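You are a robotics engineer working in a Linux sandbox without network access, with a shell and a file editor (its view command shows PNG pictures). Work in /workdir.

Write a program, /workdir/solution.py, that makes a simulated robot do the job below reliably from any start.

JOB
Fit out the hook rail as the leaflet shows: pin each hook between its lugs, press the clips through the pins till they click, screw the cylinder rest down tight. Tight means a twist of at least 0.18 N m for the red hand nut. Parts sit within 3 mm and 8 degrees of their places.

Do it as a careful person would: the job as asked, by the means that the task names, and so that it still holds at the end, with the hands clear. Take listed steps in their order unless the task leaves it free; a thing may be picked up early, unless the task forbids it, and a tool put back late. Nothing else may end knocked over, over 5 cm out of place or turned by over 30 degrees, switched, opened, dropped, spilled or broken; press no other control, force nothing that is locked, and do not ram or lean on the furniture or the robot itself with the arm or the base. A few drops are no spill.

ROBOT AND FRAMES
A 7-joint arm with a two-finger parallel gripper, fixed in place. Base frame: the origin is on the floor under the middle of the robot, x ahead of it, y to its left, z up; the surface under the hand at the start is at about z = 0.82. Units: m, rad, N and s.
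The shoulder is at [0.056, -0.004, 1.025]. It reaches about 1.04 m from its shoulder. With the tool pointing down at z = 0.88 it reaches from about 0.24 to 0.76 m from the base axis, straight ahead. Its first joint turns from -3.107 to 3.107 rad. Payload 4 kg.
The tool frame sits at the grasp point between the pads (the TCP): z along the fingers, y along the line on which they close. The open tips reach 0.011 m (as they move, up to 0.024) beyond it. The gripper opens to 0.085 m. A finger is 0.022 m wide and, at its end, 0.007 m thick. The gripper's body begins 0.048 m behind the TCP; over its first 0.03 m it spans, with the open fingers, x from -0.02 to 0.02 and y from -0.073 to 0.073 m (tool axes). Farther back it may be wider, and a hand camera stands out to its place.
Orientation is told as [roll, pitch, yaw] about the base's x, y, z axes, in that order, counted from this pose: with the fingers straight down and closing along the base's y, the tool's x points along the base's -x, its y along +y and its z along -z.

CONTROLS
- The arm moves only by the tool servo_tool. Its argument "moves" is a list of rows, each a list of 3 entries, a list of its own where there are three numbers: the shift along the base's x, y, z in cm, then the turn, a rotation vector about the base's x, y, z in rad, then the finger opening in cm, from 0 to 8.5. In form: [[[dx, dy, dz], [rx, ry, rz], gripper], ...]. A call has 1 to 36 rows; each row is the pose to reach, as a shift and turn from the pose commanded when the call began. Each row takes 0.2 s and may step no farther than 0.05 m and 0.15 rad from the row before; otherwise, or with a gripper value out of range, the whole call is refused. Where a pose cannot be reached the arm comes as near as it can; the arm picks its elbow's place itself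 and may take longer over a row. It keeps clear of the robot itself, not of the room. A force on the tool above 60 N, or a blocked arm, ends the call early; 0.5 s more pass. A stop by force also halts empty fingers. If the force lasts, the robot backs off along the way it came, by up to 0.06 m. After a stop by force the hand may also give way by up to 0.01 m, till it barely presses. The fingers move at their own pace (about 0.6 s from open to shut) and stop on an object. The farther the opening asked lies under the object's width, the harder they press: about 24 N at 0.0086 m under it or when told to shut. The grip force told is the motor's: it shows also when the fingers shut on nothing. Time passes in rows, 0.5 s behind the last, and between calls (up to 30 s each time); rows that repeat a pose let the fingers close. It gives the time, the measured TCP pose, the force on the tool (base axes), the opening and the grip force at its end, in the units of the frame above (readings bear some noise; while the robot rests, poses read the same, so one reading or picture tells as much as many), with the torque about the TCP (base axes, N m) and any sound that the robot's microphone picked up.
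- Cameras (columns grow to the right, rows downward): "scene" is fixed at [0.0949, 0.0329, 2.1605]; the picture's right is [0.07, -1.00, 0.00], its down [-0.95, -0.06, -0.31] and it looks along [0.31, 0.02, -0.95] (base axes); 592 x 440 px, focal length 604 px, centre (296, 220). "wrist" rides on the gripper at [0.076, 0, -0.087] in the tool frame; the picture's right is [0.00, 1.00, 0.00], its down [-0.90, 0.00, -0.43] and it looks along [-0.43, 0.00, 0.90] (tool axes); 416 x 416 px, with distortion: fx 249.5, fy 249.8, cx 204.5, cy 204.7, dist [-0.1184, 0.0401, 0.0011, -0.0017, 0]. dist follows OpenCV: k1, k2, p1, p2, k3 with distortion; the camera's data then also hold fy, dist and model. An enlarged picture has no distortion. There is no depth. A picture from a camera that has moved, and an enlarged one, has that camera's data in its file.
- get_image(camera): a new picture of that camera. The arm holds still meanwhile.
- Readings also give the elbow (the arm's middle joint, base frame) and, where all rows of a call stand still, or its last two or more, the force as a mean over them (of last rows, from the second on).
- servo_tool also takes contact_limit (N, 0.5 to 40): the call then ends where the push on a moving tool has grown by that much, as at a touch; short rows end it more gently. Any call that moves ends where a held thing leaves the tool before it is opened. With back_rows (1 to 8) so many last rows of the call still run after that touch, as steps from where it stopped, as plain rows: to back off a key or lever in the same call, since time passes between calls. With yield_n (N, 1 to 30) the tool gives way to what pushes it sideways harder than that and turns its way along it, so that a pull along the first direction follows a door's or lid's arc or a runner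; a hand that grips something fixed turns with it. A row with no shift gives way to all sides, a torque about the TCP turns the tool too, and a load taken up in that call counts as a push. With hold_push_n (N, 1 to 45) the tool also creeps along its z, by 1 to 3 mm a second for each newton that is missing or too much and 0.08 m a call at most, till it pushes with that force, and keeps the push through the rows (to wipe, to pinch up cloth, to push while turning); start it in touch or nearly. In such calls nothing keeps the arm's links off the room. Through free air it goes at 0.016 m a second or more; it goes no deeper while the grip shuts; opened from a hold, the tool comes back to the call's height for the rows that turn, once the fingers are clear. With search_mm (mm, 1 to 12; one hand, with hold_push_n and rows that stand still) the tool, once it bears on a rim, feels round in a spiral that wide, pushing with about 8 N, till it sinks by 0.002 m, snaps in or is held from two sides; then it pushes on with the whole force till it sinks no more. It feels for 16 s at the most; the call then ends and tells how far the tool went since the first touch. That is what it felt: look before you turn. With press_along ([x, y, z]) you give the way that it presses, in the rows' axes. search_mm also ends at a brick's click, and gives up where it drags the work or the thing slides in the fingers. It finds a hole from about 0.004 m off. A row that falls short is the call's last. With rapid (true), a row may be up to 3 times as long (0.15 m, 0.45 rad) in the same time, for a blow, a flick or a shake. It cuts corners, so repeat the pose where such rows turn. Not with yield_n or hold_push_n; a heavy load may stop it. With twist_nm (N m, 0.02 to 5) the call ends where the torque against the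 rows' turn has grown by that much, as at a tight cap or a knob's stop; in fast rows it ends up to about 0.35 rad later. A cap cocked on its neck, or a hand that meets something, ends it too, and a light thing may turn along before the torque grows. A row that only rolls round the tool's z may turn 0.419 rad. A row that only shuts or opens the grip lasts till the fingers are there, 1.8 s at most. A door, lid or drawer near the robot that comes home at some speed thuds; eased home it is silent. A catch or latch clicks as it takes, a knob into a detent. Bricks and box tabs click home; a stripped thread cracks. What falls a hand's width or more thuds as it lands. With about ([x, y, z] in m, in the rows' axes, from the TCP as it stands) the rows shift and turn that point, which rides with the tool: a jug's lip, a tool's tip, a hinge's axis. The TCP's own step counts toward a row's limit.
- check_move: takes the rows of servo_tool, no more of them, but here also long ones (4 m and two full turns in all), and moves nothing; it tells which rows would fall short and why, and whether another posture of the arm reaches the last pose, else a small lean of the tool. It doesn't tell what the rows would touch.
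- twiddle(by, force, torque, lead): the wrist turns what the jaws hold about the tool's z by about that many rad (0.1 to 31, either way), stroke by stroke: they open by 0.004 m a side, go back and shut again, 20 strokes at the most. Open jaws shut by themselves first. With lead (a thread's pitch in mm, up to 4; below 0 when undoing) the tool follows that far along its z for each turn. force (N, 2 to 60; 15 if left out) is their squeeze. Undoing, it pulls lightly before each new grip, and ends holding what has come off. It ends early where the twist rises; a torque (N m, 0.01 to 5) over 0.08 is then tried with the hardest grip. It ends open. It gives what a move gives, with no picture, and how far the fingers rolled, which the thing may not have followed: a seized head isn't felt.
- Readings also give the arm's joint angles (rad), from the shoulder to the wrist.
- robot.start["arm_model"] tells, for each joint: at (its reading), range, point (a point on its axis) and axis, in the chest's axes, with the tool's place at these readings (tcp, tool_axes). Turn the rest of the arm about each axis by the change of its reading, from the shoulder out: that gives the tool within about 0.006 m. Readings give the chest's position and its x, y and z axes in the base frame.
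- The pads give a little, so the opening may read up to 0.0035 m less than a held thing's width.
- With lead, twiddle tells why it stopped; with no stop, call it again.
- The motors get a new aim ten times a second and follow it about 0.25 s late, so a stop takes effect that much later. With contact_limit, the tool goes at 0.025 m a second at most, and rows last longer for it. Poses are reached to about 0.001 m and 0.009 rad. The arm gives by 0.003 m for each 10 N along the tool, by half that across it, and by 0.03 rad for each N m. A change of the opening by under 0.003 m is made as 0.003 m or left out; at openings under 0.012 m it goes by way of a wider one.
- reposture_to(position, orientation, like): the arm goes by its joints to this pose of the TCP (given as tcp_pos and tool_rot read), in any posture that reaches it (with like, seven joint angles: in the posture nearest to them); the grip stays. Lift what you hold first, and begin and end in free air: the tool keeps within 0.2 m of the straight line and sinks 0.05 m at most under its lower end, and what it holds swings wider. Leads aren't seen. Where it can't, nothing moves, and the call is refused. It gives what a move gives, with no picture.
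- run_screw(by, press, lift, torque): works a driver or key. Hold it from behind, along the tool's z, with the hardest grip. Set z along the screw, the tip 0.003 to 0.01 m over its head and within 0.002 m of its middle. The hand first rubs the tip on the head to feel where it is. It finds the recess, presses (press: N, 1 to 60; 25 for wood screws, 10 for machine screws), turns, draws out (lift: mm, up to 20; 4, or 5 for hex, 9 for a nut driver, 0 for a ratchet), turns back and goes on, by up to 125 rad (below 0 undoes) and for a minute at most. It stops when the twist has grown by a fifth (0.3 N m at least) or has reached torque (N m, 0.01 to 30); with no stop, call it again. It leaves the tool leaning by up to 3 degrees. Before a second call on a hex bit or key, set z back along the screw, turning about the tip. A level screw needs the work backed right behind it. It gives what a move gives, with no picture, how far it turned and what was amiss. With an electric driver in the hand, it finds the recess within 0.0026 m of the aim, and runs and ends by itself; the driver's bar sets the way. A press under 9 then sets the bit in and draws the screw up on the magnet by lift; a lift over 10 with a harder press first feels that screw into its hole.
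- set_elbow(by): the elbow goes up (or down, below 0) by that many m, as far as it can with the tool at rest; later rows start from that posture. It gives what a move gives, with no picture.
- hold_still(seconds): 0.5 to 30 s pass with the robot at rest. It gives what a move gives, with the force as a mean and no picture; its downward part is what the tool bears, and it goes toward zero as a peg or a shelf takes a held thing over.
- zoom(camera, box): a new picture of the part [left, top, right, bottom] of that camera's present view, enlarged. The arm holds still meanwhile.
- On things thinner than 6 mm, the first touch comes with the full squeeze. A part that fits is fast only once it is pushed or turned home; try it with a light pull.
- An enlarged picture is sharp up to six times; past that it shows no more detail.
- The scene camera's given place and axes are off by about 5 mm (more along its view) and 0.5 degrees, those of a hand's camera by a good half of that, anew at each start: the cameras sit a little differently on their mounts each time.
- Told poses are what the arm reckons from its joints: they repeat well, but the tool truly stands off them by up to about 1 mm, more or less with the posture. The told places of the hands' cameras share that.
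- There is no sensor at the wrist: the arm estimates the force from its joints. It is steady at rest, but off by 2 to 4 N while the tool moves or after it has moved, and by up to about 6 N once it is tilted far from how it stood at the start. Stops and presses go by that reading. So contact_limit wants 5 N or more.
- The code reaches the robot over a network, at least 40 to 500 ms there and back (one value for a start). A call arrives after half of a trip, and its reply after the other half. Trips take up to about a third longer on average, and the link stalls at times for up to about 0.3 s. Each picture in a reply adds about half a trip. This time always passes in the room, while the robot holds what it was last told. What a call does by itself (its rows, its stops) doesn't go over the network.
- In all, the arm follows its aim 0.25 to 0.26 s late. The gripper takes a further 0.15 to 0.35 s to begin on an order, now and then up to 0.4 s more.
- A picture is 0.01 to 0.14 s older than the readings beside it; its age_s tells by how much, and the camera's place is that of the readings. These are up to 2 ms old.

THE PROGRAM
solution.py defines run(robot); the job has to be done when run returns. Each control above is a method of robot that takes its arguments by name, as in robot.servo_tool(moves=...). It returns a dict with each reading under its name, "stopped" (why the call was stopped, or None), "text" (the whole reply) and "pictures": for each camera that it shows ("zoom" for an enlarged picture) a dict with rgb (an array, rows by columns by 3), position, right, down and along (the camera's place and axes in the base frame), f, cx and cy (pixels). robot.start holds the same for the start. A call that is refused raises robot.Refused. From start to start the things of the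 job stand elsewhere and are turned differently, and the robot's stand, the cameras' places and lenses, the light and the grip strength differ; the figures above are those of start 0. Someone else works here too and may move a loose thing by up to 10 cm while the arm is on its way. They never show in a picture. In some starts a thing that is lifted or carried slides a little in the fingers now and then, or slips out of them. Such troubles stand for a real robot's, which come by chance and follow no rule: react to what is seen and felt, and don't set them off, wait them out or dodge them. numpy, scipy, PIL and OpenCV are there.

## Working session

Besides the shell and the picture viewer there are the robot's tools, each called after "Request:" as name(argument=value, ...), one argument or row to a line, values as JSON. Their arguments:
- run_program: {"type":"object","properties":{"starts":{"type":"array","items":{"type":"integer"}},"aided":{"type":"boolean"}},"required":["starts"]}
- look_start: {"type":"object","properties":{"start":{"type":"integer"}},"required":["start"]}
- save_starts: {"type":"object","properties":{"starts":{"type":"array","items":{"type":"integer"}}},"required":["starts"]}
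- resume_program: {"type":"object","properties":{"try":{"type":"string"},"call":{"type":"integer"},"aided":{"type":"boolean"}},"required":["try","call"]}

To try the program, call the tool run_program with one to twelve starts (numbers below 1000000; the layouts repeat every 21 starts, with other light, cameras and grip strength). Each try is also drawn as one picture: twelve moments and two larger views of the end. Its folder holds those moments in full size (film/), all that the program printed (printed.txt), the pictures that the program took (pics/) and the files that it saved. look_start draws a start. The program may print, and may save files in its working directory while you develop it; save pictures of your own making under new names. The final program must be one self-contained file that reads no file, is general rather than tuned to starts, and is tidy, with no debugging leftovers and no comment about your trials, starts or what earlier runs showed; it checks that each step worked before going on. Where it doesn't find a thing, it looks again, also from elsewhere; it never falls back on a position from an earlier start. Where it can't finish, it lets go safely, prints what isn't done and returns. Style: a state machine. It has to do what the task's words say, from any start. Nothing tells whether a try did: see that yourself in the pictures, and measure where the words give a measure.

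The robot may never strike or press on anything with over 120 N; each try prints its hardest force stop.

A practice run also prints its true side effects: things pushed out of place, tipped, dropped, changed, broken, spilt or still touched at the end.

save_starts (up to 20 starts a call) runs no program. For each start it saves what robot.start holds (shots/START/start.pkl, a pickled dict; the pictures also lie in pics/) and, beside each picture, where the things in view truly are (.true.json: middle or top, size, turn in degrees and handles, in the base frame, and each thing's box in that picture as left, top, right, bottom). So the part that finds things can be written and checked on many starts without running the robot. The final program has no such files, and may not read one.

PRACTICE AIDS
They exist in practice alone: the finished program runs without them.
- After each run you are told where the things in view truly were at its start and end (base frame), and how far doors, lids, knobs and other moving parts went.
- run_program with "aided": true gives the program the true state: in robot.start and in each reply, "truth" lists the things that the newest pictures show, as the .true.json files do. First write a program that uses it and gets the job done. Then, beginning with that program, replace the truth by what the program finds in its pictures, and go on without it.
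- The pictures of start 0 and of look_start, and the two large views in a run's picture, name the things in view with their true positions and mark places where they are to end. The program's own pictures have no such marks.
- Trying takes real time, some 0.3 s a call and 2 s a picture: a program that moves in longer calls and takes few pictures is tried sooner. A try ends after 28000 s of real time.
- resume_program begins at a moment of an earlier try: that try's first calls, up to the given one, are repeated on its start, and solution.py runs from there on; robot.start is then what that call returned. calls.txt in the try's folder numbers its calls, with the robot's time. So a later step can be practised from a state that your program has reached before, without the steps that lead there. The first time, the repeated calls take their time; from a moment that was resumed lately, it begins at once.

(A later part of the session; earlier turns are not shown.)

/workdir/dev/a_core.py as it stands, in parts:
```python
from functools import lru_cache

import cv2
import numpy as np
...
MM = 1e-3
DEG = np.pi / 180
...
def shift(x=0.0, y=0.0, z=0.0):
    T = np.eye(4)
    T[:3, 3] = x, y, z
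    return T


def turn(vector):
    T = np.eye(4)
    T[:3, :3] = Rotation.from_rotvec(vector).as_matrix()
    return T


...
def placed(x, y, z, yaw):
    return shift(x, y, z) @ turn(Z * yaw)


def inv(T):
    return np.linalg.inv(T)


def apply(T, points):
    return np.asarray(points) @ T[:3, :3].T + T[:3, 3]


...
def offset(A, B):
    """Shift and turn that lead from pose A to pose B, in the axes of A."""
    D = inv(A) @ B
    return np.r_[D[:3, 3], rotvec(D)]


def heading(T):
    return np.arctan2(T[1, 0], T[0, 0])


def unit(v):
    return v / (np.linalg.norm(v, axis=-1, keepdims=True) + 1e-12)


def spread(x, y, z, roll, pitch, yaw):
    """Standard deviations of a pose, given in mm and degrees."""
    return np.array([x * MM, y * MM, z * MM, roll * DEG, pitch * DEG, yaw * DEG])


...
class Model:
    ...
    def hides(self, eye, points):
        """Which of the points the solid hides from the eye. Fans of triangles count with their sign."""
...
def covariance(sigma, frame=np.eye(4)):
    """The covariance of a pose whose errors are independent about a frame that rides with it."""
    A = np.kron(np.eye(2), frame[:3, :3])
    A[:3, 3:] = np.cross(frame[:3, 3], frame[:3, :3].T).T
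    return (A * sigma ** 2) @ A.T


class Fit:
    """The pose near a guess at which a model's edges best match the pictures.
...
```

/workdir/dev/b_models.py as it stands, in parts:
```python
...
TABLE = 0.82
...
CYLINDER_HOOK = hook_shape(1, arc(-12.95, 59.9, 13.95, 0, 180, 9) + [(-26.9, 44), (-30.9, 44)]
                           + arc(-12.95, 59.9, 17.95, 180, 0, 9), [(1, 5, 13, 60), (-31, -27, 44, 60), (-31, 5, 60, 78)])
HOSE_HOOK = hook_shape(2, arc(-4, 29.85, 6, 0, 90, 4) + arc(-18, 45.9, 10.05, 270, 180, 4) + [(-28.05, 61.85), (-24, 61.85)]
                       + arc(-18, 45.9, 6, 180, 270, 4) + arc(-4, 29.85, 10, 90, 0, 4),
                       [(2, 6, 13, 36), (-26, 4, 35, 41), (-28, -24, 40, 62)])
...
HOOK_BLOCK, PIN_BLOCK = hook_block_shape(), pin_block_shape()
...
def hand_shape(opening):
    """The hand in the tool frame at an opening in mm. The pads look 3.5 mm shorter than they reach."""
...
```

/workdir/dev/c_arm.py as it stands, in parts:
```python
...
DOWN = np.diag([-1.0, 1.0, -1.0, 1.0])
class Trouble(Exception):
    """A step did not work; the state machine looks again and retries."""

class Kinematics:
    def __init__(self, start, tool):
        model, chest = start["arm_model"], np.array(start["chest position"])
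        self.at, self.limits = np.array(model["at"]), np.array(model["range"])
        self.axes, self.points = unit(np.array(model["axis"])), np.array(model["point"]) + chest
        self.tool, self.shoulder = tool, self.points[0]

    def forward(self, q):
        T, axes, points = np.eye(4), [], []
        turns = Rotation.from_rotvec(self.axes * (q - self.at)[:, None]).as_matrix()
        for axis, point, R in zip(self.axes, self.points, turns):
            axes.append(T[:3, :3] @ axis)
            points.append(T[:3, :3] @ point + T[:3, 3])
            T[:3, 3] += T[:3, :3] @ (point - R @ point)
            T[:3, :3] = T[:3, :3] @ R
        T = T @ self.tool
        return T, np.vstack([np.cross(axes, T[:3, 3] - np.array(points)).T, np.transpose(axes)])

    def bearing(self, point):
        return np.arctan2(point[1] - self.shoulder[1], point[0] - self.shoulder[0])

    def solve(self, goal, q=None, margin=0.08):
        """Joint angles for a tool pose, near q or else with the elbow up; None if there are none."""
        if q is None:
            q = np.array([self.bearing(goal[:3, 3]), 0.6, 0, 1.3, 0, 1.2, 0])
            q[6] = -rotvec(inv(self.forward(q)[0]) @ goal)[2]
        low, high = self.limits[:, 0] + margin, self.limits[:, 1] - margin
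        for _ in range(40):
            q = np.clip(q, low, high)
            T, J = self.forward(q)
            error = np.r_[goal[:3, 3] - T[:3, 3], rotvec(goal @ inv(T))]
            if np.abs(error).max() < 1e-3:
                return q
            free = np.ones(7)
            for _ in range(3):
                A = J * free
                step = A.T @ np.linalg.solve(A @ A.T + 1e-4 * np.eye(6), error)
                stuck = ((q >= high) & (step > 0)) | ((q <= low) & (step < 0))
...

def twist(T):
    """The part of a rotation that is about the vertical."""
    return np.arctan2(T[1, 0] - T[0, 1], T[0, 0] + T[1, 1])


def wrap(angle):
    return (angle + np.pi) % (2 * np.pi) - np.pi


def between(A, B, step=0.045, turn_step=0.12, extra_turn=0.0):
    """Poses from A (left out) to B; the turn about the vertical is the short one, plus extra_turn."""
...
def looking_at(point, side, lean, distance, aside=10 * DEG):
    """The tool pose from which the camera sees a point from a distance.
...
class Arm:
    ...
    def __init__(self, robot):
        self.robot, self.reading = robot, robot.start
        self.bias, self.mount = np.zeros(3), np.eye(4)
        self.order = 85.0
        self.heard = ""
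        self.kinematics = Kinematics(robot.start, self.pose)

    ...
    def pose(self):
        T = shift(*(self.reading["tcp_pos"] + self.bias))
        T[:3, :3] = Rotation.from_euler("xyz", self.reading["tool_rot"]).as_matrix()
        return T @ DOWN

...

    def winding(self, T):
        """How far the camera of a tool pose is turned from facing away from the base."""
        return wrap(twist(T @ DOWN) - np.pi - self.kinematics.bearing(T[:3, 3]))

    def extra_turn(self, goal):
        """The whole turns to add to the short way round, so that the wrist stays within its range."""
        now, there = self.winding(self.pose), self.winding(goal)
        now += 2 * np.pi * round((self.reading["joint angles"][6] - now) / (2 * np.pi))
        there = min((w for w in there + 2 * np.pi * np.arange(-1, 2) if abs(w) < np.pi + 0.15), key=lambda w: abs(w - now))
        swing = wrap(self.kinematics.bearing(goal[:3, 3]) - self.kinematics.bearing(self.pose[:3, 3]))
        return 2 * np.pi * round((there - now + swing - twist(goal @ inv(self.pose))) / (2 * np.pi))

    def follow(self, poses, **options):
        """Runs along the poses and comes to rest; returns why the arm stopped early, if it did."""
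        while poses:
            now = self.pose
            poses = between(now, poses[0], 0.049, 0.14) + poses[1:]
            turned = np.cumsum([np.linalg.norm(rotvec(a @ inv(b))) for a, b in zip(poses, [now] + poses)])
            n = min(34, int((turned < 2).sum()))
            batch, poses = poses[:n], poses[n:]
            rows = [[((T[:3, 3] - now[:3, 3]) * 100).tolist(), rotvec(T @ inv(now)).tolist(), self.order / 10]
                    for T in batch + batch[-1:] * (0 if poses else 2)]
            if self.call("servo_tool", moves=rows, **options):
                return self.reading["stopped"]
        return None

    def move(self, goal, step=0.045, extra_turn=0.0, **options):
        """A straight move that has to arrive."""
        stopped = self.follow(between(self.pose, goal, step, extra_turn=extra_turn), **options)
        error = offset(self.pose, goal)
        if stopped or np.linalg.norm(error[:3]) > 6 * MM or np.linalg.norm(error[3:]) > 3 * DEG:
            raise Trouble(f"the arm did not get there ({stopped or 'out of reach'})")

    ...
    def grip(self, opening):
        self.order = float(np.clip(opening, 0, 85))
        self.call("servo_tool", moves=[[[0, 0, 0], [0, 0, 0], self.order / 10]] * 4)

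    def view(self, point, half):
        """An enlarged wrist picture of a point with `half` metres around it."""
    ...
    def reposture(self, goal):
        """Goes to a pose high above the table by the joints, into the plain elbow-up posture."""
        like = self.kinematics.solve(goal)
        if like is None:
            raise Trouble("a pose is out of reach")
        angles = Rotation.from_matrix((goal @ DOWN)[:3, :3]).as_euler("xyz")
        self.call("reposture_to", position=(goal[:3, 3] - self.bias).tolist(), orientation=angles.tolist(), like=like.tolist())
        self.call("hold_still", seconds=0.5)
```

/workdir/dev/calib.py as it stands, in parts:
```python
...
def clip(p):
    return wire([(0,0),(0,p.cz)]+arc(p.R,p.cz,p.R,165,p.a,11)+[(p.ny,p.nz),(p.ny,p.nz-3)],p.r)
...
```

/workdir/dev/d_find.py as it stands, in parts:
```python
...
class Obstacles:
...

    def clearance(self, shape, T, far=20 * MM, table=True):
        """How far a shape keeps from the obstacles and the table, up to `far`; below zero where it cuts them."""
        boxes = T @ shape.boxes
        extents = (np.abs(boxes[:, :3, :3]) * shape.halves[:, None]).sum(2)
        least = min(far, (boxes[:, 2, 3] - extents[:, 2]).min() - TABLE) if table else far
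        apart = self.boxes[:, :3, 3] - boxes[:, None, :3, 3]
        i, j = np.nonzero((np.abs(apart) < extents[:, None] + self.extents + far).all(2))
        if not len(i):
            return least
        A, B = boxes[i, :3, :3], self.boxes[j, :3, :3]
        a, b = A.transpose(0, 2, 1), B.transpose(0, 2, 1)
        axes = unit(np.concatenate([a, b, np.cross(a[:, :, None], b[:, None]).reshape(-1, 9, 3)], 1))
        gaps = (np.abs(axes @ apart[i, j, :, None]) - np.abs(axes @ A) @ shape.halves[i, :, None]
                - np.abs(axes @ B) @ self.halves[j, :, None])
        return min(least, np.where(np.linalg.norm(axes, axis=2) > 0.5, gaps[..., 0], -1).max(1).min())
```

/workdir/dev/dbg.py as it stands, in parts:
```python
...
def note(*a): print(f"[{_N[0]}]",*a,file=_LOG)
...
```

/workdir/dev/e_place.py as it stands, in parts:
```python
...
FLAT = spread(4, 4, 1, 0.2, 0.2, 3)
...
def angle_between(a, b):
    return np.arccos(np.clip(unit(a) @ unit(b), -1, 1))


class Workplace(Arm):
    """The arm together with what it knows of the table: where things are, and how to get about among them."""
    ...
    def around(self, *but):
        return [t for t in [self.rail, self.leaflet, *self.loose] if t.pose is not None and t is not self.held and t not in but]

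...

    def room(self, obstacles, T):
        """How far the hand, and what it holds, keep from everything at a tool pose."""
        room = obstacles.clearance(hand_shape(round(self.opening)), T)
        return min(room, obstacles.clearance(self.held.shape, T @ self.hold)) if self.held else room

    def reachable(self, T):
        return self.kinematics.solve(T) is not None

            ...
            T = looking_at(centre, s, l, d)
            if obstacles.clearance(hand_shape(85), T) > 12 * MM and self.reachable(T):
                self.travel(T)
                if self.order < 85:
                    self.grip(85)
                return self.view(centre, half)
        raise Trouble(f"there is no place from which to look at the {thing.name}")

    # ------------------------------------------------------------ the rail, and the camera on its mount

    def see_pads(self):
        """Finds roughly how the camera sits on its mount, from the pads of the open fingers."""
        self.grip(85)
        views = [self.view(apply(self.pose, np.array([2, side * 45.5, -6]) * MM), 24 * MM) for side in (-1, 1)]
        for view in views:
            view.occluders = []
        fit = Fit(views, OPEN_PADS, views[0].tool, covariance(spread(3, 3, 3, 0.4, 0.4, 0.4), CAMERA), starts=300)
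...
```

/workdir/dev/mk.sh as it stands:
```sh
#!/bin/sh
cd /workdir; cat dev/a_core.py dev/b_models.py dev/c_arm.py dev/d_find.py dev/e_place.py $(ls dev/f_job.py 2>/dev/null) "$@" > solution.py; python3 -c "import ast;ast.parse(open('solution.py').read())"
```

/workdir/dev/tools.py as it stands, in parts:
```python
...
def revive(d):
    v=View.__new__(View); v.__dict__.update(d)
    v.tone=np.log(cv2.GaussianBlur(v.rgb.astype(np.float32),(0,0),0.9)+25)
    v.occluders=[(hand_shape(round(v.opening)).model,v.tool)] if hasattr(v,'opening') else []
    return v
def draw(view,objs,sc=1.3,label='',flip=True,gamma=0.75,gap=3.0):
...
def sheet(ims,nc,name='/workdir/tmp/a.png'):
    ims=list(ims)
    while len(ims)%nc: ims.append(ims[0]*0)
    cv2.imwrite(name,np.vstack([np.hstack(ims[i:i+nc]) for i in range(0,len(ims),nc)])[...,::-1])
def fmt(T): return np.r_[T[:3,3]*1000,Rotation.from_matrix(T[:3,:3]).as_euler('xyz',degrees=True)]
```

```bash
cd /workdir; cat dev/dbg.py dev/x3.py dev/tools.py; cat tmp/tile.py
```

```text
# ======== dev only
import time,pickle,sys,os
np.set_printoptions(precision=2,suppress=True,linewidth=200); U=spread(1,1,1,1,1,1)
_LOG=open('log.txt','w',buffering=1); _N=[0]; _ARM=[None]; _FITS=[]; _VIEWS=[]
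def note(*a): print(f"[{_N[0]}]",*a,file=_LOG)
def fmt(T): return np.r_[T[:3,3]*1000,Rotation.from_matrix(T[:3,:3]).as_euler('xyz',degrees=True)].round(2)
_NAMES={id(v.model):k for k,v in list(globals().items()) if isinstance(v,Shape)}; _NAMES[id(OPEN_PADS)]='PADS'
_fi=Fit.__init__
def _f(self,views,model,guess,prior,*a,**k):
    _fi(self,views,model,guess,prior,*a,**k); n=_NAMES.get(id(model)); _FITS.append(([v.n for v in views],n,guess,self.pose,self.quality))
    if sys._getframe(1).f_code.co_name not in ('<listcomp>','<genexpr>','spot','gone') and (not a or len(a)<3):
        note('  fit',n,[v.n for v in views],round(self.quality,2),self.count,'d',offset(guess,self.pose)/U)
Fit.__init__=_f
_vw=Arm.view
def _v(self,*a):
    _N[0]+=1; v=_vw(self,*a); v.n=_N[0]; v.opening=self.opening; _VIEWS.append(v); _ARM[0]=self; return v
Arm.view=_v
_cl=Arm.call
def _c(self,name,**k):
    _N[0]+=1; s=_cl(self,name,**k); r=self.reading
    ex={q:r[q] for q in r if q not in ('t','tcp_pos','tool_rot','force','torque','opening','finger_force','joint angles','elbow','chest position','chest axes','text','pictures','stopped','truth','mean force') and 'joints allow' not in q}
    if s or ex or len(k)>1 and name!='reposture_to' or np.linalg.norm(self.force)>7: note('  call',name,{q:x for q,x in k.items() if q!='moves'},'stop:',s,ex,'F',self.force,'M',np.array(r['torque']),'w',round(self.opening,1))
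    return s
Arm.call=_c
def dump():
    pickle.dump(dict(views=[{k:x for k,x in v.__dict__.items() if k not in('tone','occluders')} for v in _VIEWS],fits=_FITS),open('data.pkl','wb'))

def run(robot):
    w=Workplace(robot); K=w.kinematics; sc=View(robot.start['pictures']['scene']); b=K.bearing(sc.on_level(sc.size/2,TABLE))
    try:
        P=np.array([K.shoulder[0]+0.54*np.cos(b),0.54*np.sin(b),TABLE]); T=looking_at(P,b,0,0.5,0)
        w.move(shift(z=1.2-w.pose[2,3])@w.pose); w.reposture(T); pads=w.see_pads(); note('mount',offset(np.eye(4),w.mount)/U)
        assert w.see_rail(w.view(P,1)); note(fmt(w.rail.pose)); w.measure_rail(pads); note('mount',offset(np.eye(4),w.mount)/U,fmt(w.rail.pose))
        for s in w.stations()[:3]:
            t=time.time(); w.review(w.look_down_on(s)); note('review',round(time.time()-t,1),[t.name for t in w.loose if t.pose is None])
        for t in w.loose:
            if t.pose is not None: note(t.name,t.centre*1000,fmt(t.pose)[3:])
        for t in w.loose[2:]:
            t0=time.time(); w.locate(t); note('LOCATED',t.name,t.centre*1000,fmt(t.pose),round(time.time()-t0,1))
    finally: dump()
import pickle,glob,json,os,sys,time
for f in ('a_core','b_models','c_arm','d_find','e_place','f_job'):
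    if os.path.exists(f'/workdir/dev/{f}.py'): exec(compile(open(f'/workdir/dev/{f}.py').read(),f,'exec'))
np.set_printoptions(precision=2,suppress=True,linewidth=170)
U=spread(1,1,1,1,1,1)
def revive(d):
    v=View.__new__(View); v.__dict__.update(d)
    v.tone=np.log(cv2.GaussianBlur(v.rgb.astype(np.float32),(0,0),0.9)+25)
    v.occluders=[(hand_shape(round(v.opening)).model,v.tool)] if hasattr(v,'opening') else []
    return v
def draw(view,objs,sc=1.3,label='',flip=True,gamma=0.75,gap=3.0):
    im=cv2.resize((255*(view.rgb/255.)**gamma).astype(np.uint8),None,fx=sc,fy=sc,interpolation=cv2.INTER_CUBIC)
    cols=[(0,255,0),(255,0,255),(0,255,255),(255,0,0),(0,0,255),(255,255,0)]
    for k,(m,T) in enumerate(objs):
        o=Outline(view,m,T,[x for j,x in enumerate(objs) if j!=k],gap=gap)
        for p in (o.pixels+.5)*sc-.5: cv2.circle(im,tuple(int(round(x*16)) for x in p),int(8*max(sc*.7,1)),cols[k%6],-1,cv2.LINE_AA,4)
    if flip: im=np.ascontiguousarray(im[::-1,::-1])
    cv2.putText(im,label,(3,14),0,0.5,(0,255,0),1)
    return im
def sheet(ims,nc,name='/workdir/tmp/a.png'):
    ims=list(ims)
    while len(ims)%nc: ims.append(ims[0]*0)
    cv2.imwrite(name,np.vstack([np.hstack(ims[i:i+nc]) for i in range(0,len(ims),nc)])[...,::-1])
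def fmt(T): return np.r_[T[:3,3]*1000,Rotation.from_matrix(T[:3,:3]).as_euler('xyz',degrees=True)]
import sys, cv2, numpy as np
out=sys.argv[1]; nc=int(sys.argv[2]); sc=float(sys.argv[3]); fs=sys.argv[4:]
ims=[cv2.imread(f) for f in fs]
ims=[cv2.resize(i,None,fx=sc,fy=sc,interpolation=cv2.INTER_CUBIC if sc>1 else cv2.INTER_AREA) for i in ims]
H=max(i.shape[0] for i in ims);W=max(i.shape[1] for i in ims)
M=np.zeros((H*((len(ims)+nc-1)//nc),W*nc,3),np.uint8)
for k,i in enumerate(ims):
    cv2.putText(i,fs[k].split('/')[-1][:-4],(3,12),0,0.4,(0,255,0),1)
    M[H*(k//nc):H*(k//nc)+i.shape[0],W*(k%nc):W*(k%nc)+i.shape[1]]=i
cv2.imwrite(out,M)
```

```bash
cd /workdir; cat runs/013_start8/log.txt; cat runs/013_start8/calls.txt | cut -c1-260; ls runs/013_start8; python3 - <<'E'
import pickle,numpy as np
s=pickle.load(open('shots/8/start.pkl','rb'))
print(s.keys()); print(s['arm_model'])
E
```

```text
[6]   fit PADS [5, 6] 0.76 1042 d [-2.74 -0.74  5.01 -0.27  0.13  0.09]
[6] mount [ 1.05 -0.6  -5.63 -0.13 -0.21 -0.2 ]
[7]   fit LEAFLET [7] 0.93 119 d [2.94 3.21 0.12 0.03 0.01 0.58]
[7] [ 642.91 -238.66  820.04   -0.      0.   -135.  ]
[9]   fit RAIL [9] 0.75 682 d [-0.04  0.4   0.39  0.22 -0.09  0.11]
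[11]   call servo_tool {} stop: None {'out of reach, approached as far as the arm can': 'row 1 (row 1: joint 4, 6 at its end (1 is at the shoulder); short by 0.009 m and 0.122 rad)'} F [0.3 0.  0.2] M [-0.02  0.   -0.05] w 85.1
1 1.4 s servo_tool
2 9.9 s reposture_to
3 11.0 s hold_still
4 12.5 s servo_tool
5 12.6 s zoom
6 12.8 s zoom
7 14.1 s zoom
8 17.2 s servo_tool
9 17.4 s zoom
10 24.1 s servo_tool
11 25.0 s servo_tool
calls.txt
data.pkl
film
film.png
log.txt
pics
printed.txt
solution.py
dict_keys(['stopped', 'text', 't', 'tcp_pos', 'tool_rot', 'force', 'torque', 'opening', 'finger_force', 'joint angles', 'elbow', 'chest position', 'chest axes', 'pictures', 'arm_model'])
{'at': [-0.67509, 0.43057, -1.23185, 1.38946, 0.40422, 1.59698, 2.62759], 'range': [[-3.05433, 3.05433], [-2.19911, 2.19911], [-3.05433, 3.05433], [0.03491, 2.53073], [-3.05433, 3.05433], [-2.04204, 2.04204], [-3.05433, 3.05433]], 'point': [[0.06, 0.0, -0.1284], [0.0566, -0.0042, 0.0], [0.1212, -0.0641, 0.1912], [0.1868, -0.1139, 0.3849], [0.3653, -0.0064, 0.3931], [0.4574, 0.0458, 0.396], [0.4575, 0.0462, 0.2286]], 'axis': [[0.0, 0.0, 1.0], [0.625, 0.7806, 0.0], [-0.3258, 0.2609, -0.9087], [-0.4612, 0.7952, 0.3937], [-0.8705, -0.4914, -0.0275], [-0.4916, 0.8708, 0.0006], [-0.0008, -0.0012, 1.0]], 'slides': [False, False, False, False, False, False, False], 'tcp': [0.4576, 0.0463, 0.0865], 'tool_axes': [[-1.0, 0.0001, -0.0008], [0.0001, 1.0, 0.0012], [0.0008, 0.0012, -1.0]]}
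```

View /workdir/start0/pics/000_scene.png

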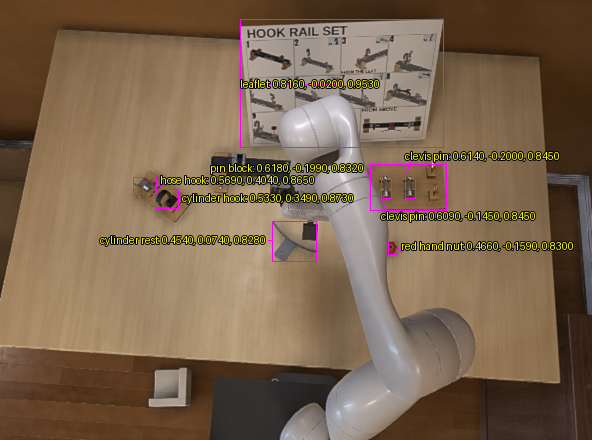

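```bash
cd /workdir; python3 - <<'E'
import re
s=open('dev/c_arm.py').read()
a=s.index('class Kinematics:'); b=s.index('def twist(T)')
s=s[:a]+'''class Kinematics:
    """The arm as an upper arm, a forearm and a hand, with the elbow straight up."""

    def __init__(self, start):
        model = start["arm_model"]
        chain = np.array([model["point"][k] for k in (1, 3, 5)] + [model["tcp"]]) + start["chest position"]
        self.shoulder, self.limits = chain[0], np.array(model["range"])
        self.upper, self.fore, self.hand = np.linalg.norm(np.diff(chain, axis=0), axis=1)

    def bearing(self, point):
        return np.arctan2(point[1] - self.shoulder[1], point[0] - self.shoulder[0])

    def joints(self, T):
        wrist = T[:3, 3] - self.hand * T[:3, 2]
        span = np.linalg.norm(wrist - self.shoulder)
        elbow = np.arccos(np.clip((span ** 2 - self.upper ** 2 - self.fore ** 2) / (2 * self.upper * self.fore), -1, 1))
        shoulder = (np.arccos((wrist[2] - self.shoulder[2]) / span)
                    - np.arctan2(self.fore * np.sin(elbow), self.upper + self.fore * np.cos(elbow)))
        R = turn(-Y * (shoulder + elbow)) @ turn(-Z * self.bearing(wrist)) @ T
        return np.array([self.bearing(wrist), shoulder, 0, elbow, -np.arctan2(R[1, 2], R[0, 2]),
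                         np.arccos(np.clip(R[2, 2], -1, 1)), np.arctan2(R[2, 1], R[2, 0])])

    def strain(self, T):
        """0 for a pose that the arm takes with ease, 1 or more for one that it cannot be trusted to reach."""
        q = self.joints(T)
        return max(0, (0.8 - q[3]) / 0.45, (q[3] - self.limits[3, 1] + 0.25) / 0.2, (q[5] - self.limits[5, 1] + 0.3) / 0.2,
                   (0.5 - q[5]) / 0.2, abs(q[4]) - 0.8, min(abs(q[6]) - self.limits[6, 1] + 0.3, 0.3) * 2)


'''+s[b:]
s=s.replace('Kinematics(robot.start, self.pose)','Kinematics(robot.start)')
a=s.index('    def winding(self, T)'); b=s.index('    def follow(self')
s=s[:a]+'''    def extra_turn(self, goal):
        """The whole turns to add to the short way round, so that the wrist stays within its range."""
        rolls = np.unwrap([self.reading["joint angles"][6]]
                          + [self.kinematics.joints(T)[6] for T in [self.pose, *between(self.pose, goal, 0.2, 0.5)]])
        return 0.0 if abs(rolls[-1]) < np.pi + 0.15 else -2 * np.pi * np.sign(rolls[-1])

'''+s[b:]
s=s.replace('''        like = self.kinematics.solve(goal)
        if like is None:
            raise Trouble("a pose is out of reach")
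''','''        like = self.kinematics.joints(goal)
''')
open('dev/c_arm.py','w').write(s)
s=open('dev/e_place.py').read()
s=s.replace("return self.kinematics.solve(T) is not None","return self.kinematics.strain(T) < 1")
open('dev/e_place.py','w').write(s)
E
python3 - <<'E'
exec(open('/workdir/dev/tools.py').read())
s=pickle.load(open('/workdir/shots/8/start.pkl','rb')); K=Kinematics(s); print(K.upper,K.fore,K.hand,K.shoulder)
R=placed(.6429,-.2387,.82,-135*DEG); P=apply(R,np.array([-104.9,0,79])*MM)
for side in range(0,360,30):
  for lean in (45,):
    T=looking_at(P,heading(R)+side*DEG,lean*DEG,0.2); print(side,lean,K.joints(T),round(K.strain(T),2))
rails=pickle.load(open('/workdir/tmp/rails.pkl','rb')); print(type(rails))
for k,v in rails.items():
    R=v if isinstance(v,np.ndarray) else v[0]
    print(k,fmt(R)[[0,1,5]],[round(np.linalg.norm((apply(R,np.array([x,0,0])*MM)-K.shoulder)[:2]),3) for x in(-125,0,125)], round(np.degrees(wrap(heading(R)+np.pi/2-K.bearing(R[:3,3])))))
E
```

```text
0.4208730687511379 0.3144068383480232 0.309500468497222 [ 0.06 -0.    1.02]
0 45 [-0.5   0.77  0.    0.97 -0.52  1.28 -1.73] 0
30 45 [-0.51  1.23  0.    0.   -0.55  1.98 -1.53] 1.78
60 45 [-0.45  1.27  0.    0.   -0.47  2.17 -1.08] 2.16
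90 45 [-0.35  1.29  0.    0.   -0.28  2.31 -0.58] 2.84
120 45 [-0.24  1.29  0.    0.   -0.01  2.36 -0.03] 3.11
150 45 [-0.13  1.29  0.    0.    0.26  2.32  0.53] 2.89
180 45 [-0.04  1.27  0.    0.    0.46  2.19  1.03] 2.24
210 45 [0.03 1.23 0.   0.   0.55 2.   1.49] 1.78
240 45 [0.03 0.8  0.   0.92 0.52 1.33 1.7 ] 0
270 45 [-0.06  0.59  0.    1.32  0.44  0.89  2.19] 0
300 45 [-0.23  0.51  0.    1.46  0.03  0.66  3.09] 0.6
330 45 [-0.41  0.57  0.    1.34 -0.42  0.85 -2.26] 0
<class 'dict'>
0 [622.96  83.67 -89.94] [np.float64(0.605), np.float64(0.573), np.float64(0.568)] -9
1 [346.47 465.99 -45.19] [np.float64(0.594), np.float64(0.553), np.float64(0.537)] -14
2 [380.77 431.23 -45.05] [np.float64(0.575), np.float64(0.543), np.float64(0.539)] -8
3 [624.08 186.04 -90.07] [np.float64(0.649), np.float64(0.599), np.float64(0.571)] -19
4 [674.79 -66.03 -90.25] [np.float64(0.622), np.float64(0.621), np.float64(0.645)] 5
5 [383.24 501.28 -45.2 ] [np.float64(0.64), np.float64(0.602), np.float64(0.588)] -12
6 [452.91 432.09 -45.06] [np.float64(0.609), np.float64(0.59), np.float64(0.597)] -3
8 [ 642.93 -238.59 -135.01] [np.float64(0.69), np.float64(0.631), np.float64(0.593)] -23
11 [381.47 430.6  -45.04] [np.float64(0.574), np.float64(0.543), np.float64(0.539)] -8
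14 [347.18 467.15 -44.96] [np.float64(0.595), np.float64(0.554), np.float64(0.539)] -13
15 [ 574.03 -240.38 -134.94] [np.float64(0.623), np.float64(0.569), np.float64(0.538)] -20
17 [453.34 430.7  -45.14] [np.float64(0.608), np.float64(0.589), np.float64(0.596)] -3
18 [380.98 500.69 -44.94] [np.float64(0.639), np.float64(0.6), np.float64(0.587)] -12
```

```bash
cd /workdir; python3 - <<'E'
s=open('dev/e_place.py').read()
a=s.index('    def room(self'); b=s.index('    # ------------------------------------------------------------ the rail, and')
s=s[:a]+'''    def room(self, obstacles, T, floor=TABLE):
        """How far the hand, and what it holds, keep from everything at a tool pose."""
        room = obstacles.clearance(hand_shape(round(self.opening)), T, floor)
        return min(room, obstacles.clearance(self.held.shape, T @ self.hold, floor)) if self.held else room

    def route(self, goal):
        """Legs (pose, extra turn) to a pose: straight, or else up, across and down; None if there is no way.

        Long legs pass above the height of all loose things, since someone may have moved them.
        """
        start, obstacles, extra = self.pose, Obstacles(self.around()), self.extra_turn(goal)
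        leave, arrive = (min(self.room(obstacles, T) - 1 * MM, 6 * MM) for T in (start, goal))
        most = max(1, self.kinematics.strain(start) + 0.1)
        near = not extra and np.linalg.norm(offset(start, goal) / spread(60, 60, 60, 30, 30, 30)) < 1
        tops = [apply(t.pose, t.shape.model.points)[:, 2].max() if t.pose is not None else TABLE + t.shape.model.radius * 2
                for t in self.loose if not t.fitted and t is not self.held and t not in self.blocks]
        floor = min(max([TABLE + 25 * MM, *tops]), TABLE + 0.1)

        def free(A, B, margin, extra=0.0, floor=TABLE):
            poses = between(A, B, 12 * MM, 0.08, extra)
            return (all(self.kinematics.strain(T) < most for T in poses[::3])
                    and all(self.room(obstacles, T, floor) > margin for T in poses))

        def drawn_in(T, level, inward):
            return shift(*(-inward * unit(T[:3, 3] * (1, 1, 0)) + Z * max(level - T[2, 3], 0))) @ T

        def raised(T, level):
            poses = [drawn_in(T, level, inward) for inward in np.arange(0, 0.16, 0.02)]
            return next((P for P in poses if self.kinematics.strain(P) < most), poses[-1])

        def upright(T):
            return shift(*drawn_in(T, 0, 0.08 * (np.linalg.norm(T[:2, 3]) > 0.5))[:3, 3]) @ turn(Z * twist(T @ DOWN)) @ DOWN

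        if free(start, goal, min(leave, arrive)) if near else free(start, goal, 12 * MM, extra, floor):
            return [(goal, extra)]
        for level in min(start[2, 3], goal[2, 3]) + np.arange(0.02, 0.36, 0.025):
            A, B = raised(start, level), raised(goal, level)
            for across in ([(B, extra)], [(upright(A), 0.0), (upright(B), extra), (B, 0.0)]):
                if (all(free(P, Q, 12 * MM, turns, floor) for (P, _), (Q, turns) in zip([(A, 0.0)] + across, across))
                        and free(start, A, leave) and free(B, goal, arrive)):
                    return [(A, 0.0), *across, (goal, 0.0)]
        return None

    def travel(self, goal, legs=None):
        legs = legs or self.route(goal)
        if legs is None:
            raise Trouble("there is no free way for the hand")
        for k, (T, extra) in enumerate(legs, 1):
            if extra or np.linalg.norm(offset(self.pose, T) / spread(1.5, 1.5, 1.5, 1, 1, 1)) > 1:
                self.move(T, 0.03 if k == len(legs) > 1 else 0.045, extra)

    def stand_at(self, poses):
        """Goes with open fingers to the first of the poses that is free and within reach; tells if there was one."""
        obstacles = Obstacles(self.around())
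        fine = (T for T in poses if self.kinematics.strain(T) < 1 and obstacles.clearance(hand_shape(85), T) > 12 * MM)
        for T in islice(fine, 6):
            legs = self.route(T)
            if legs:
                self.travel(T, legs)
                if self.order < 85:
                    self.grip(85)
                return True
        return False

    def look_down_on(self, point, slant=0.0):
        """A picture of the table round a point, from high above."""
        point = np.r_[point[:2], TABLE]
        if self.stand_at(looking_at(point, self.kinematics.bearing(point), slant + lean * DEG, distance)
                         for lean in (0, -12, -24, 15) for distance in (0.42, 0.36, 0.48)):
            return self.view(point, 0.17)
        return None

    def look_at(self, points, side, lean, half, thing, distance=0.21, unlike=()):
        """A close picture of points of a thing, from about the given side and lean and unlike other views."""
        centre = (points.min(0) + points.max(0)) / 2
        solids = self.solids(centre, thing)

        def sight(side, lean):
            return np.array([np.cos(side) * np.sin(lean), np.sin(side) * np.sin(lean), np.cos(lean)])

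        options = []
        for s in side + np.arange(12) * 30 * DEG:
            for slope in np.array([0, 25, 45]) * DEG:
                eye = centre + sight(s, slope) * distance
                hidden = np.any([m.hides(apply(inv(T), eye), apply(inv(T), points)) for m, T in solids] + [0 * points[:, 0]], 0)
                cost = 2 * hidden.mean() + angle_between(sight(s, slope), sight(side, lean)) + 0.1 * abs(wrap(s - side))
                cost += 2 * any(angle_between(eye - centre, v.eye - centre) < 35 * DEG for v in unlike)
                for farther in (0, 0.06):
                    T = looking_at(centre, s, slope, distance + farther)
                    options.append((cost + 4 * farther + 0.6 * self.kinematics.strain(T), T))
        if not self.stand_at(T for _, T in sorted(options, key=lambda option: option[0])):
            raise Trouble(f"there is no place from which to look at the {thing.name}")
        return self.view(centre, half)

'''+s[b:]
open('dev/e_place.py','w').write(s)
s=open('dev/d_find.py').read()
s=s.replace('''def clearance(self, shape, T, far=20 * MM, table=True):
        """How far a shape keeps from the obstacles and the table, up to `far`; below zero where it cuts them."""''','''def clearance(self, shape, T, floor=TABLE, far=20 * MM):
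        """How far a shape keeps from the obstacles and above a floor, up to `far`; below zero where it cuts them."""''')
s=s.replace("least = min(far, (boxes[:, 2, 3] - extents[:, 2]).min() - TABLE) if table else far","least = min(far, (boxes[:, 2, 3] - extents[:, 2]).min() - floor)")
open('dev/d_find.py','w').write(s)
s=open('dev/a_core.py').read()
s=s.replace("from functools import lru_cache\n","from functools import lru_cache\nfrom itertools import islice, product\n")
open('dev/a_core.py','w').write(s)
s=open('dev/dbg.py').read()
s=s.replace("def dump():","""_tv=Workplace.travel
def _t(self,goal,legs=None):
    _tv(self,goal,legs); q=np.array(self.reading['joint angles']); e=self.kinematics.joints(goal)
    if abs(q[2])>0.5: note('  swivel q',q,'model',e)
Workplace.travel=_t
def dump():""")
open('dev/dbg.py','w').write(s)
E
dev/mk.sh dev/dbg.py dev/x3.py
```

```text
(no output)
```

Request:
run_program(
  starts=[8],
  aided=true,
)

```text
start 8: the program ran to its end; ended at 189 s after 96 calls; force stops 0; side effects: none; picture: runs/014_start8/film.png
truly, at the start (base frame, m): cylinder hook middle [0.652, 0.019, 0.873], turned -134.0 degrees; clevis pin middle [0.471, -0.434, 0.827], turned -96.0 degrees; hose hook middle [0.699, 0.066, 0.865], turned -134.0 degrees; clevis pin middle [0.35, -0.432, 0.845], turned -82.0 degrees; cylinder rest middle [0.585, -0.116, 0.828], turned -145.0 degrees; red hand nut middle [0.502, -0.174, 0.83], turned 78.0 degrees; hook block middle [0.681, 0.037, 0.829], turned -134.0 degrees
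truly, at the end (base frame, m): cylinder hook middle [0.652, 0.019, 0.873], turned -134.0 degrees; clevis pin middle [0.471, -0.434, 0.827], turned -96.0 degrees; hose hook middle [0.699, 0.066, 0.865], turned -134.0 degrees; clevis pin middle [0.35, -0.432, 0.845], turned -82.0 degrees; hitch clip middle [0.293, -0.427, 0.852], turned -172.0 degrees; hitch clip middle [0.302, -0.482, 0.852], turned -172.0 degrees; pin block middle [0.35, -0.436, 0.832], turned -172.0 degrees; leaflet middle [0.851, -0.315, 0.953], turned -128.0 degrees
```

```bash
cd /workdir; cat $(ls -d runs/* | tail -1)/log.txt
```

```text
[6]   fit PADS [5, 6] 0.75 1042 d [-2.76 -0.78  5.12 -0.24  0.13  0.  ]
[6] mount [ 1.16 -0.56 -5.73 -0.13 -0.22 -0.11]
[7]   fit LEAFLET [7] 0.93 119 d [ 1.82  0.25  0.13  0.03  0.01 -0.05]
[7] [ 642.69 -238.88  820.08    0.      0.   -135.13]
[9]   fit RAIL [9] 0.75 684 d [-0.2   0.7   0.49  0.22 -0.07  0.13]
[11]   fit RAIL [11] 0.75 612 d [-0.95  0.32 -1.01  0.01  0.28  0.18]
[14]   fit RAIL [14] 0.76 726 d [-0.2   0.18 -0.48  0.    0.11  0.13]
[16]   fit RAIL [16] 0.67 1040 d [ 0.15  0.78 -0.58  0.05 -0.12  0.28]
[23]   fit RAIL [23] 0.78 758 d [ 0.23 -0.27 -0.64 -0.06  0.03  0.21]
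[24]   swivel q [ 0.03  0.41  0.69  1.66 -0.61  0.73 -2.48] model [-0.43  0.36  0.    1.64 -0.14  0.63 -2.88]
[25]   fit RAIL [25] 0.73 590 d [-1.05 -0.25 -1.34 -0.43  0.29  0.38]
[25] mount [ 1.03 -0.6  -5.53 -0.2  -0.24 -0.15] [ 643.08 -238.69  819.58   -0.02    0.1  -134.92]
[28] review 5.5 ['hook block', 'pin block', 'cylinder hook', 'hose hook', 'left clip', 'right clip', 'left pin', 'right pin']
[30] review 4.0 ['pin block', 'left clip', 'right clip', 'left pin', 'right pin']
[32] review 4.1 ['right pin']
[32] hook block [681.06  38.47 828.84] [-0.03  0.   46.47]
[32] pin block [ 350.03 -434.33  831.94] [  -0.06   -0.01 -171.52]
[32] cylinder rest [ 584.69 -114.44  827.9 ] [   0.01    0.   -144.51]
[32] hand nut [ 501.26 -172.48  830.  ] [  -0.01    0.   -102.4 ]
[32] cylinder hook [699.24  69.79 873.29] [   0.03   -0.01 -133.09]
[32] hose hook [652.72  20.25 865.31] [   0.03   -0.   -133.35]
[32] left clip [ 293.3  -423.86  851.65] [  -0.06   -0.01 -171.51]
[32] right clip [ 301.23 -479.64  851.6 ] [  -0.07   -0.01 -171.55]
[32] left pin [ 469.08 -433.21  828.3 ] [ -0.01   2.5  -93.37]
[36]   fit REST [36] 0.77 411 d [-0.14  0.29 -0.74  0.    0.03 -0.09]
[39]   fit REST [36, 39] 0.78 856 d [-0.23 -0.15  0.4  -0.43  0.2  -0.04]
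[39] LOCATED cylinder rest [ 585.11 -114.39  827.67] [ 594.59 -127.7   819.61   -0.41    0.23 -144.63] 7.4
[44]   fit NUT [44] 0.72 484 d [ 0.95  0.09 -1.54  0.    0.92  0.62]
[48]   fit NUT [44, 48] 0.71 965 d [-0.58  0.1   0.59  0.31 -0.15 -0.05]
[48] LOCATED hand nut [ 501.27 -173.    829.06] [ 501.35 -172.88  819.04    0.31    0.77 -101.83] 9.4
[52]   fit CYLINDER_HOOK [52] 0.58 101 d [ 2.03 -1.13  1.   -3.58  0.91 -1.05]
[55]   fit CYLINDER_HOOK [52, 55] 0.46 628 d [ 0.02  0.4  -2.26  0.16 -0.03  0.06]
[55] LOCATED cylinder hook [698.4   67.32 872.48] [ 703.77   62.78  839.59   -3.41    0.84 -134.1 ] 8.1
[60]   fit HOSE_HOOK [60] 0.43 382 d [ 0.39  0.85  0.02  2.8  -1.    0.9 ]
[63]   fit HOSE_HOOK [60, 63] 0.43 784 d [ 0.3  -0.2  -0.96 -0.1   1.1  -1.03]
[63] LOCATED hose hook [651.89  20.01 863.99] [ 658.22   14.08  839.95    2.73    0.13 -133.46] 8.3
[64]   swivel q [-0.43  0.09  0.72  1.53 -0.09  1.27  0.11] model [-1.06  0.08  0.    1.52  0.    1.27 -0.  ]
[66]   swivel q [-0.49  0.78  0.55  1.18  0.08  1.52  1.08] model [-0.74  0.73  0.    1.18  0.39  1.57  0.82]
[67]   fit CLIP [67] 0.71 265 d [ 1.38  0.94 -0.7  -2.34 -0.28  0.04]
[68]   swivel q [-0.67  0.68  0.81  1.33 -0.48  1.5   0.05] model [-1.09  0.59  0.    1.31 -0.05  1.4  -0.32]
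[69]   fit CLIP [67, 69] 0.7 444 d [-0.9   0.05  0.66  0.14 -0.26 -1.69]
[69] LOCATED left clip [ 293.08 -425.84  851.23] [ 291.58 -415.57  827.54   -2.24   -0.62 -173.15] 7.3
[70]   swivel q [-0.46  0.26  0.89  1.38 -0.27  1.33  0.24] model [-1.1   0.21  0.    1.37  0.    1.3  -0.  ]
[72]   swivel q [-0.56  0.9   0.63  0.95 -0.01  1.61  1.19] model [-0.8   0.85  0.    0.94  0.41  1.66  0.92]
[73]   fit CLIP [73] 0.71 267 d [ 1.02  0.58 -0.62 -2.33 -0.13 -0.1 ]
[74]   swivel q [-0.78  0.81  0.81  1.07 -0.55  1.63  0.05] model [-1.13  0.72  0.    1.07 -0.05  1.51 -0.29]
[75]   fit CLIP [73, 75] 0.71 444 d [-0.75  0.09  0.58  0.19 -0.25 -1.19]
[75] LOCATED right clip [ 301.14 -481.26  851.18] [ 299.66 -471.    827.48   -2.2    -0.44 -172.83] 7.6
[76]   swivel q [-0.35  0.41  0.79  1.18 -0.36  1.4   0.26] model [-0.8   0.36  0.    1.16 -0.    1.35  0.  ]
[80]   fit PIN [80] 0.7 267 d [ 0.62 -0.04 -0.28  1.44  0.42  0.05]
[80]   fit PIN [80] 0.7 281 d [-0.1   0.    0.09 -0.1   0.01  0.  ]
[81]   swivel q [-0.58  0.65  0.58  1.3  -0.19  1.33  1.28] model [-0.89  0.61  0.    1.29  0.15  1.33  0.99]
[82]   fit PIN [80, 82] 0.61 565 d [ 0.05 -0.05  0.06 -0.81 -0.05 -0.1 ]
[82]   fit PIN [80, 82] 0.61 576 d [ 0.    0.01  0.01 -0.84  0.01 -0.01]
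[82] LOCATED left pin [ 349.47 -431.06  844.24] [ 347.05 -414.75  842.38   -0.32    0.45  -81.62] 11.7
[83]   swivel q [ 0.07  0.31  0.62  1.28 -0.23  1.34  0.19] model [-0.33  0.29  0.    1.26  0.    1.32 -0.  ]
[87]   swivel q [-0.2   0.23  0.9   1.42 -0.24  1.32  0.23] model [-0.86  0.18  0.    1.4   0.    1.29 -0.  ]
[92]   fit PIN [92] 0.36 290 d [-0.9   3.67 -0.86  0.41  1.05 -1.55]
[92]   fit PIN [92] 0.58 302 d [ 0.2  -0.09  0.2  -0.59  0.2  -0.07]
[95]   swivel q [-0.55  0.93  0.62  0.81 -0.36  1.61  0.9 ] model [-0.75  0.89  0.    0.81  0.1   1.58  0.65]
[96]   fit PIN [92, 96] 0.56 608 d [-2.15  1.31 -1.49  0.25 -0.64 -0.16]
[96]   fit PIN [92, 96] 0.56 608 d [ 0.01 -0.    0.01  0.02  0.04  0.02]
[96] LOCATED right pin [ 470.59 -432.89  826.24] [ 473.64 -417.07  830.23  137.01    8.88  -96.09] 17.2
```

```bash
cd /workdir
python3 - <<'E'
exec(open('/workdir/dev/tools.py').read())
D=pickle.load(open('runs/014_start8/data.pkl','rb')); V={v['n']:revive(v) for v in D['views']}
ims=[]
blk=[f for f in D['fits'] if f[1]=='HOOK_BLOCK'][-1][3]
for ns in ([52],[52,55],[60],[60,63],[30]):
    g=[f for f in D['fits'] if f[0]==ns and 'HOOK' in f[1] and 'BLOCK' not in f[1]]
    for gg in (g[-1:] if ns!=[30] else g[:4]):
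      for nm,S in (('cyl',CYLINDER_HOOK),('hose',HOSE_HOOK)):
        for fl in (0,180):
            f=Fit([V[n] for n in ns],S.model,gg[2]@turn(Z*fl*DEG),covariance(spread(3,3,4,3,4,4) if ns!=[30] else FLAT/3,shift(*S.model.centre)),[(HOOK_BLOCK.model,blk)])
            print(ns,nm,fl,round(f.quality,2),f.count,end=' | ')
      print()
for n in (30,52,55,60,63,96): ims.append(draw(V[n],[],1.0,str(n)))
sheet(ims,3)
E
```

```text
[52] cyl 0 0.58 101 | [52] cyl 180 0.31 141 | [52] hose 0 0.88 123 | [52] hose 180 0.59 224 | 
[52, 55] cyl 0 0.46 628 | [52, 55] cyl 180 0.3 671 | [52, 55] hose 0 0.84 469 | [52, 55] hose 180 0.35 557 | 
[60] cyl 0 0.82 527 | [60] cyl 180 0.3 548 | [60] hose 0 0.42 380 | [60] hose 180 0.35 393 | 
[60, 63] cyl 0 0.82 1038 | [60, 63] cyl 180 0.3 1086 | [60, 63] hose 0 0.43 778 | [60, 63] hose 180 0.33 745 | 
[30] cyl 0 0.39 122 | [30] cyl 180 0.51 140 | [30] hose 0 0.52 95 | [30] hose 180 0.7 131 | 
[30] cyl 0 0.51 140 | [30] cyl 180 0.39 122 | [30] hose 0 0.7 131 | [30] hose 180 0.52 95 | 
[30] cyl 0 0.36 127 | [30] cyl 180 0.65 96 | [30] hose 0 0.37 112 | [30] hose 180 0.57 83 | 
[30] cyl 0 0.36 127 | [30] cyl 180 0.65 96 | [30] hose 0 0.37 112 | [30] hose 180 0.57 83 | 
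```

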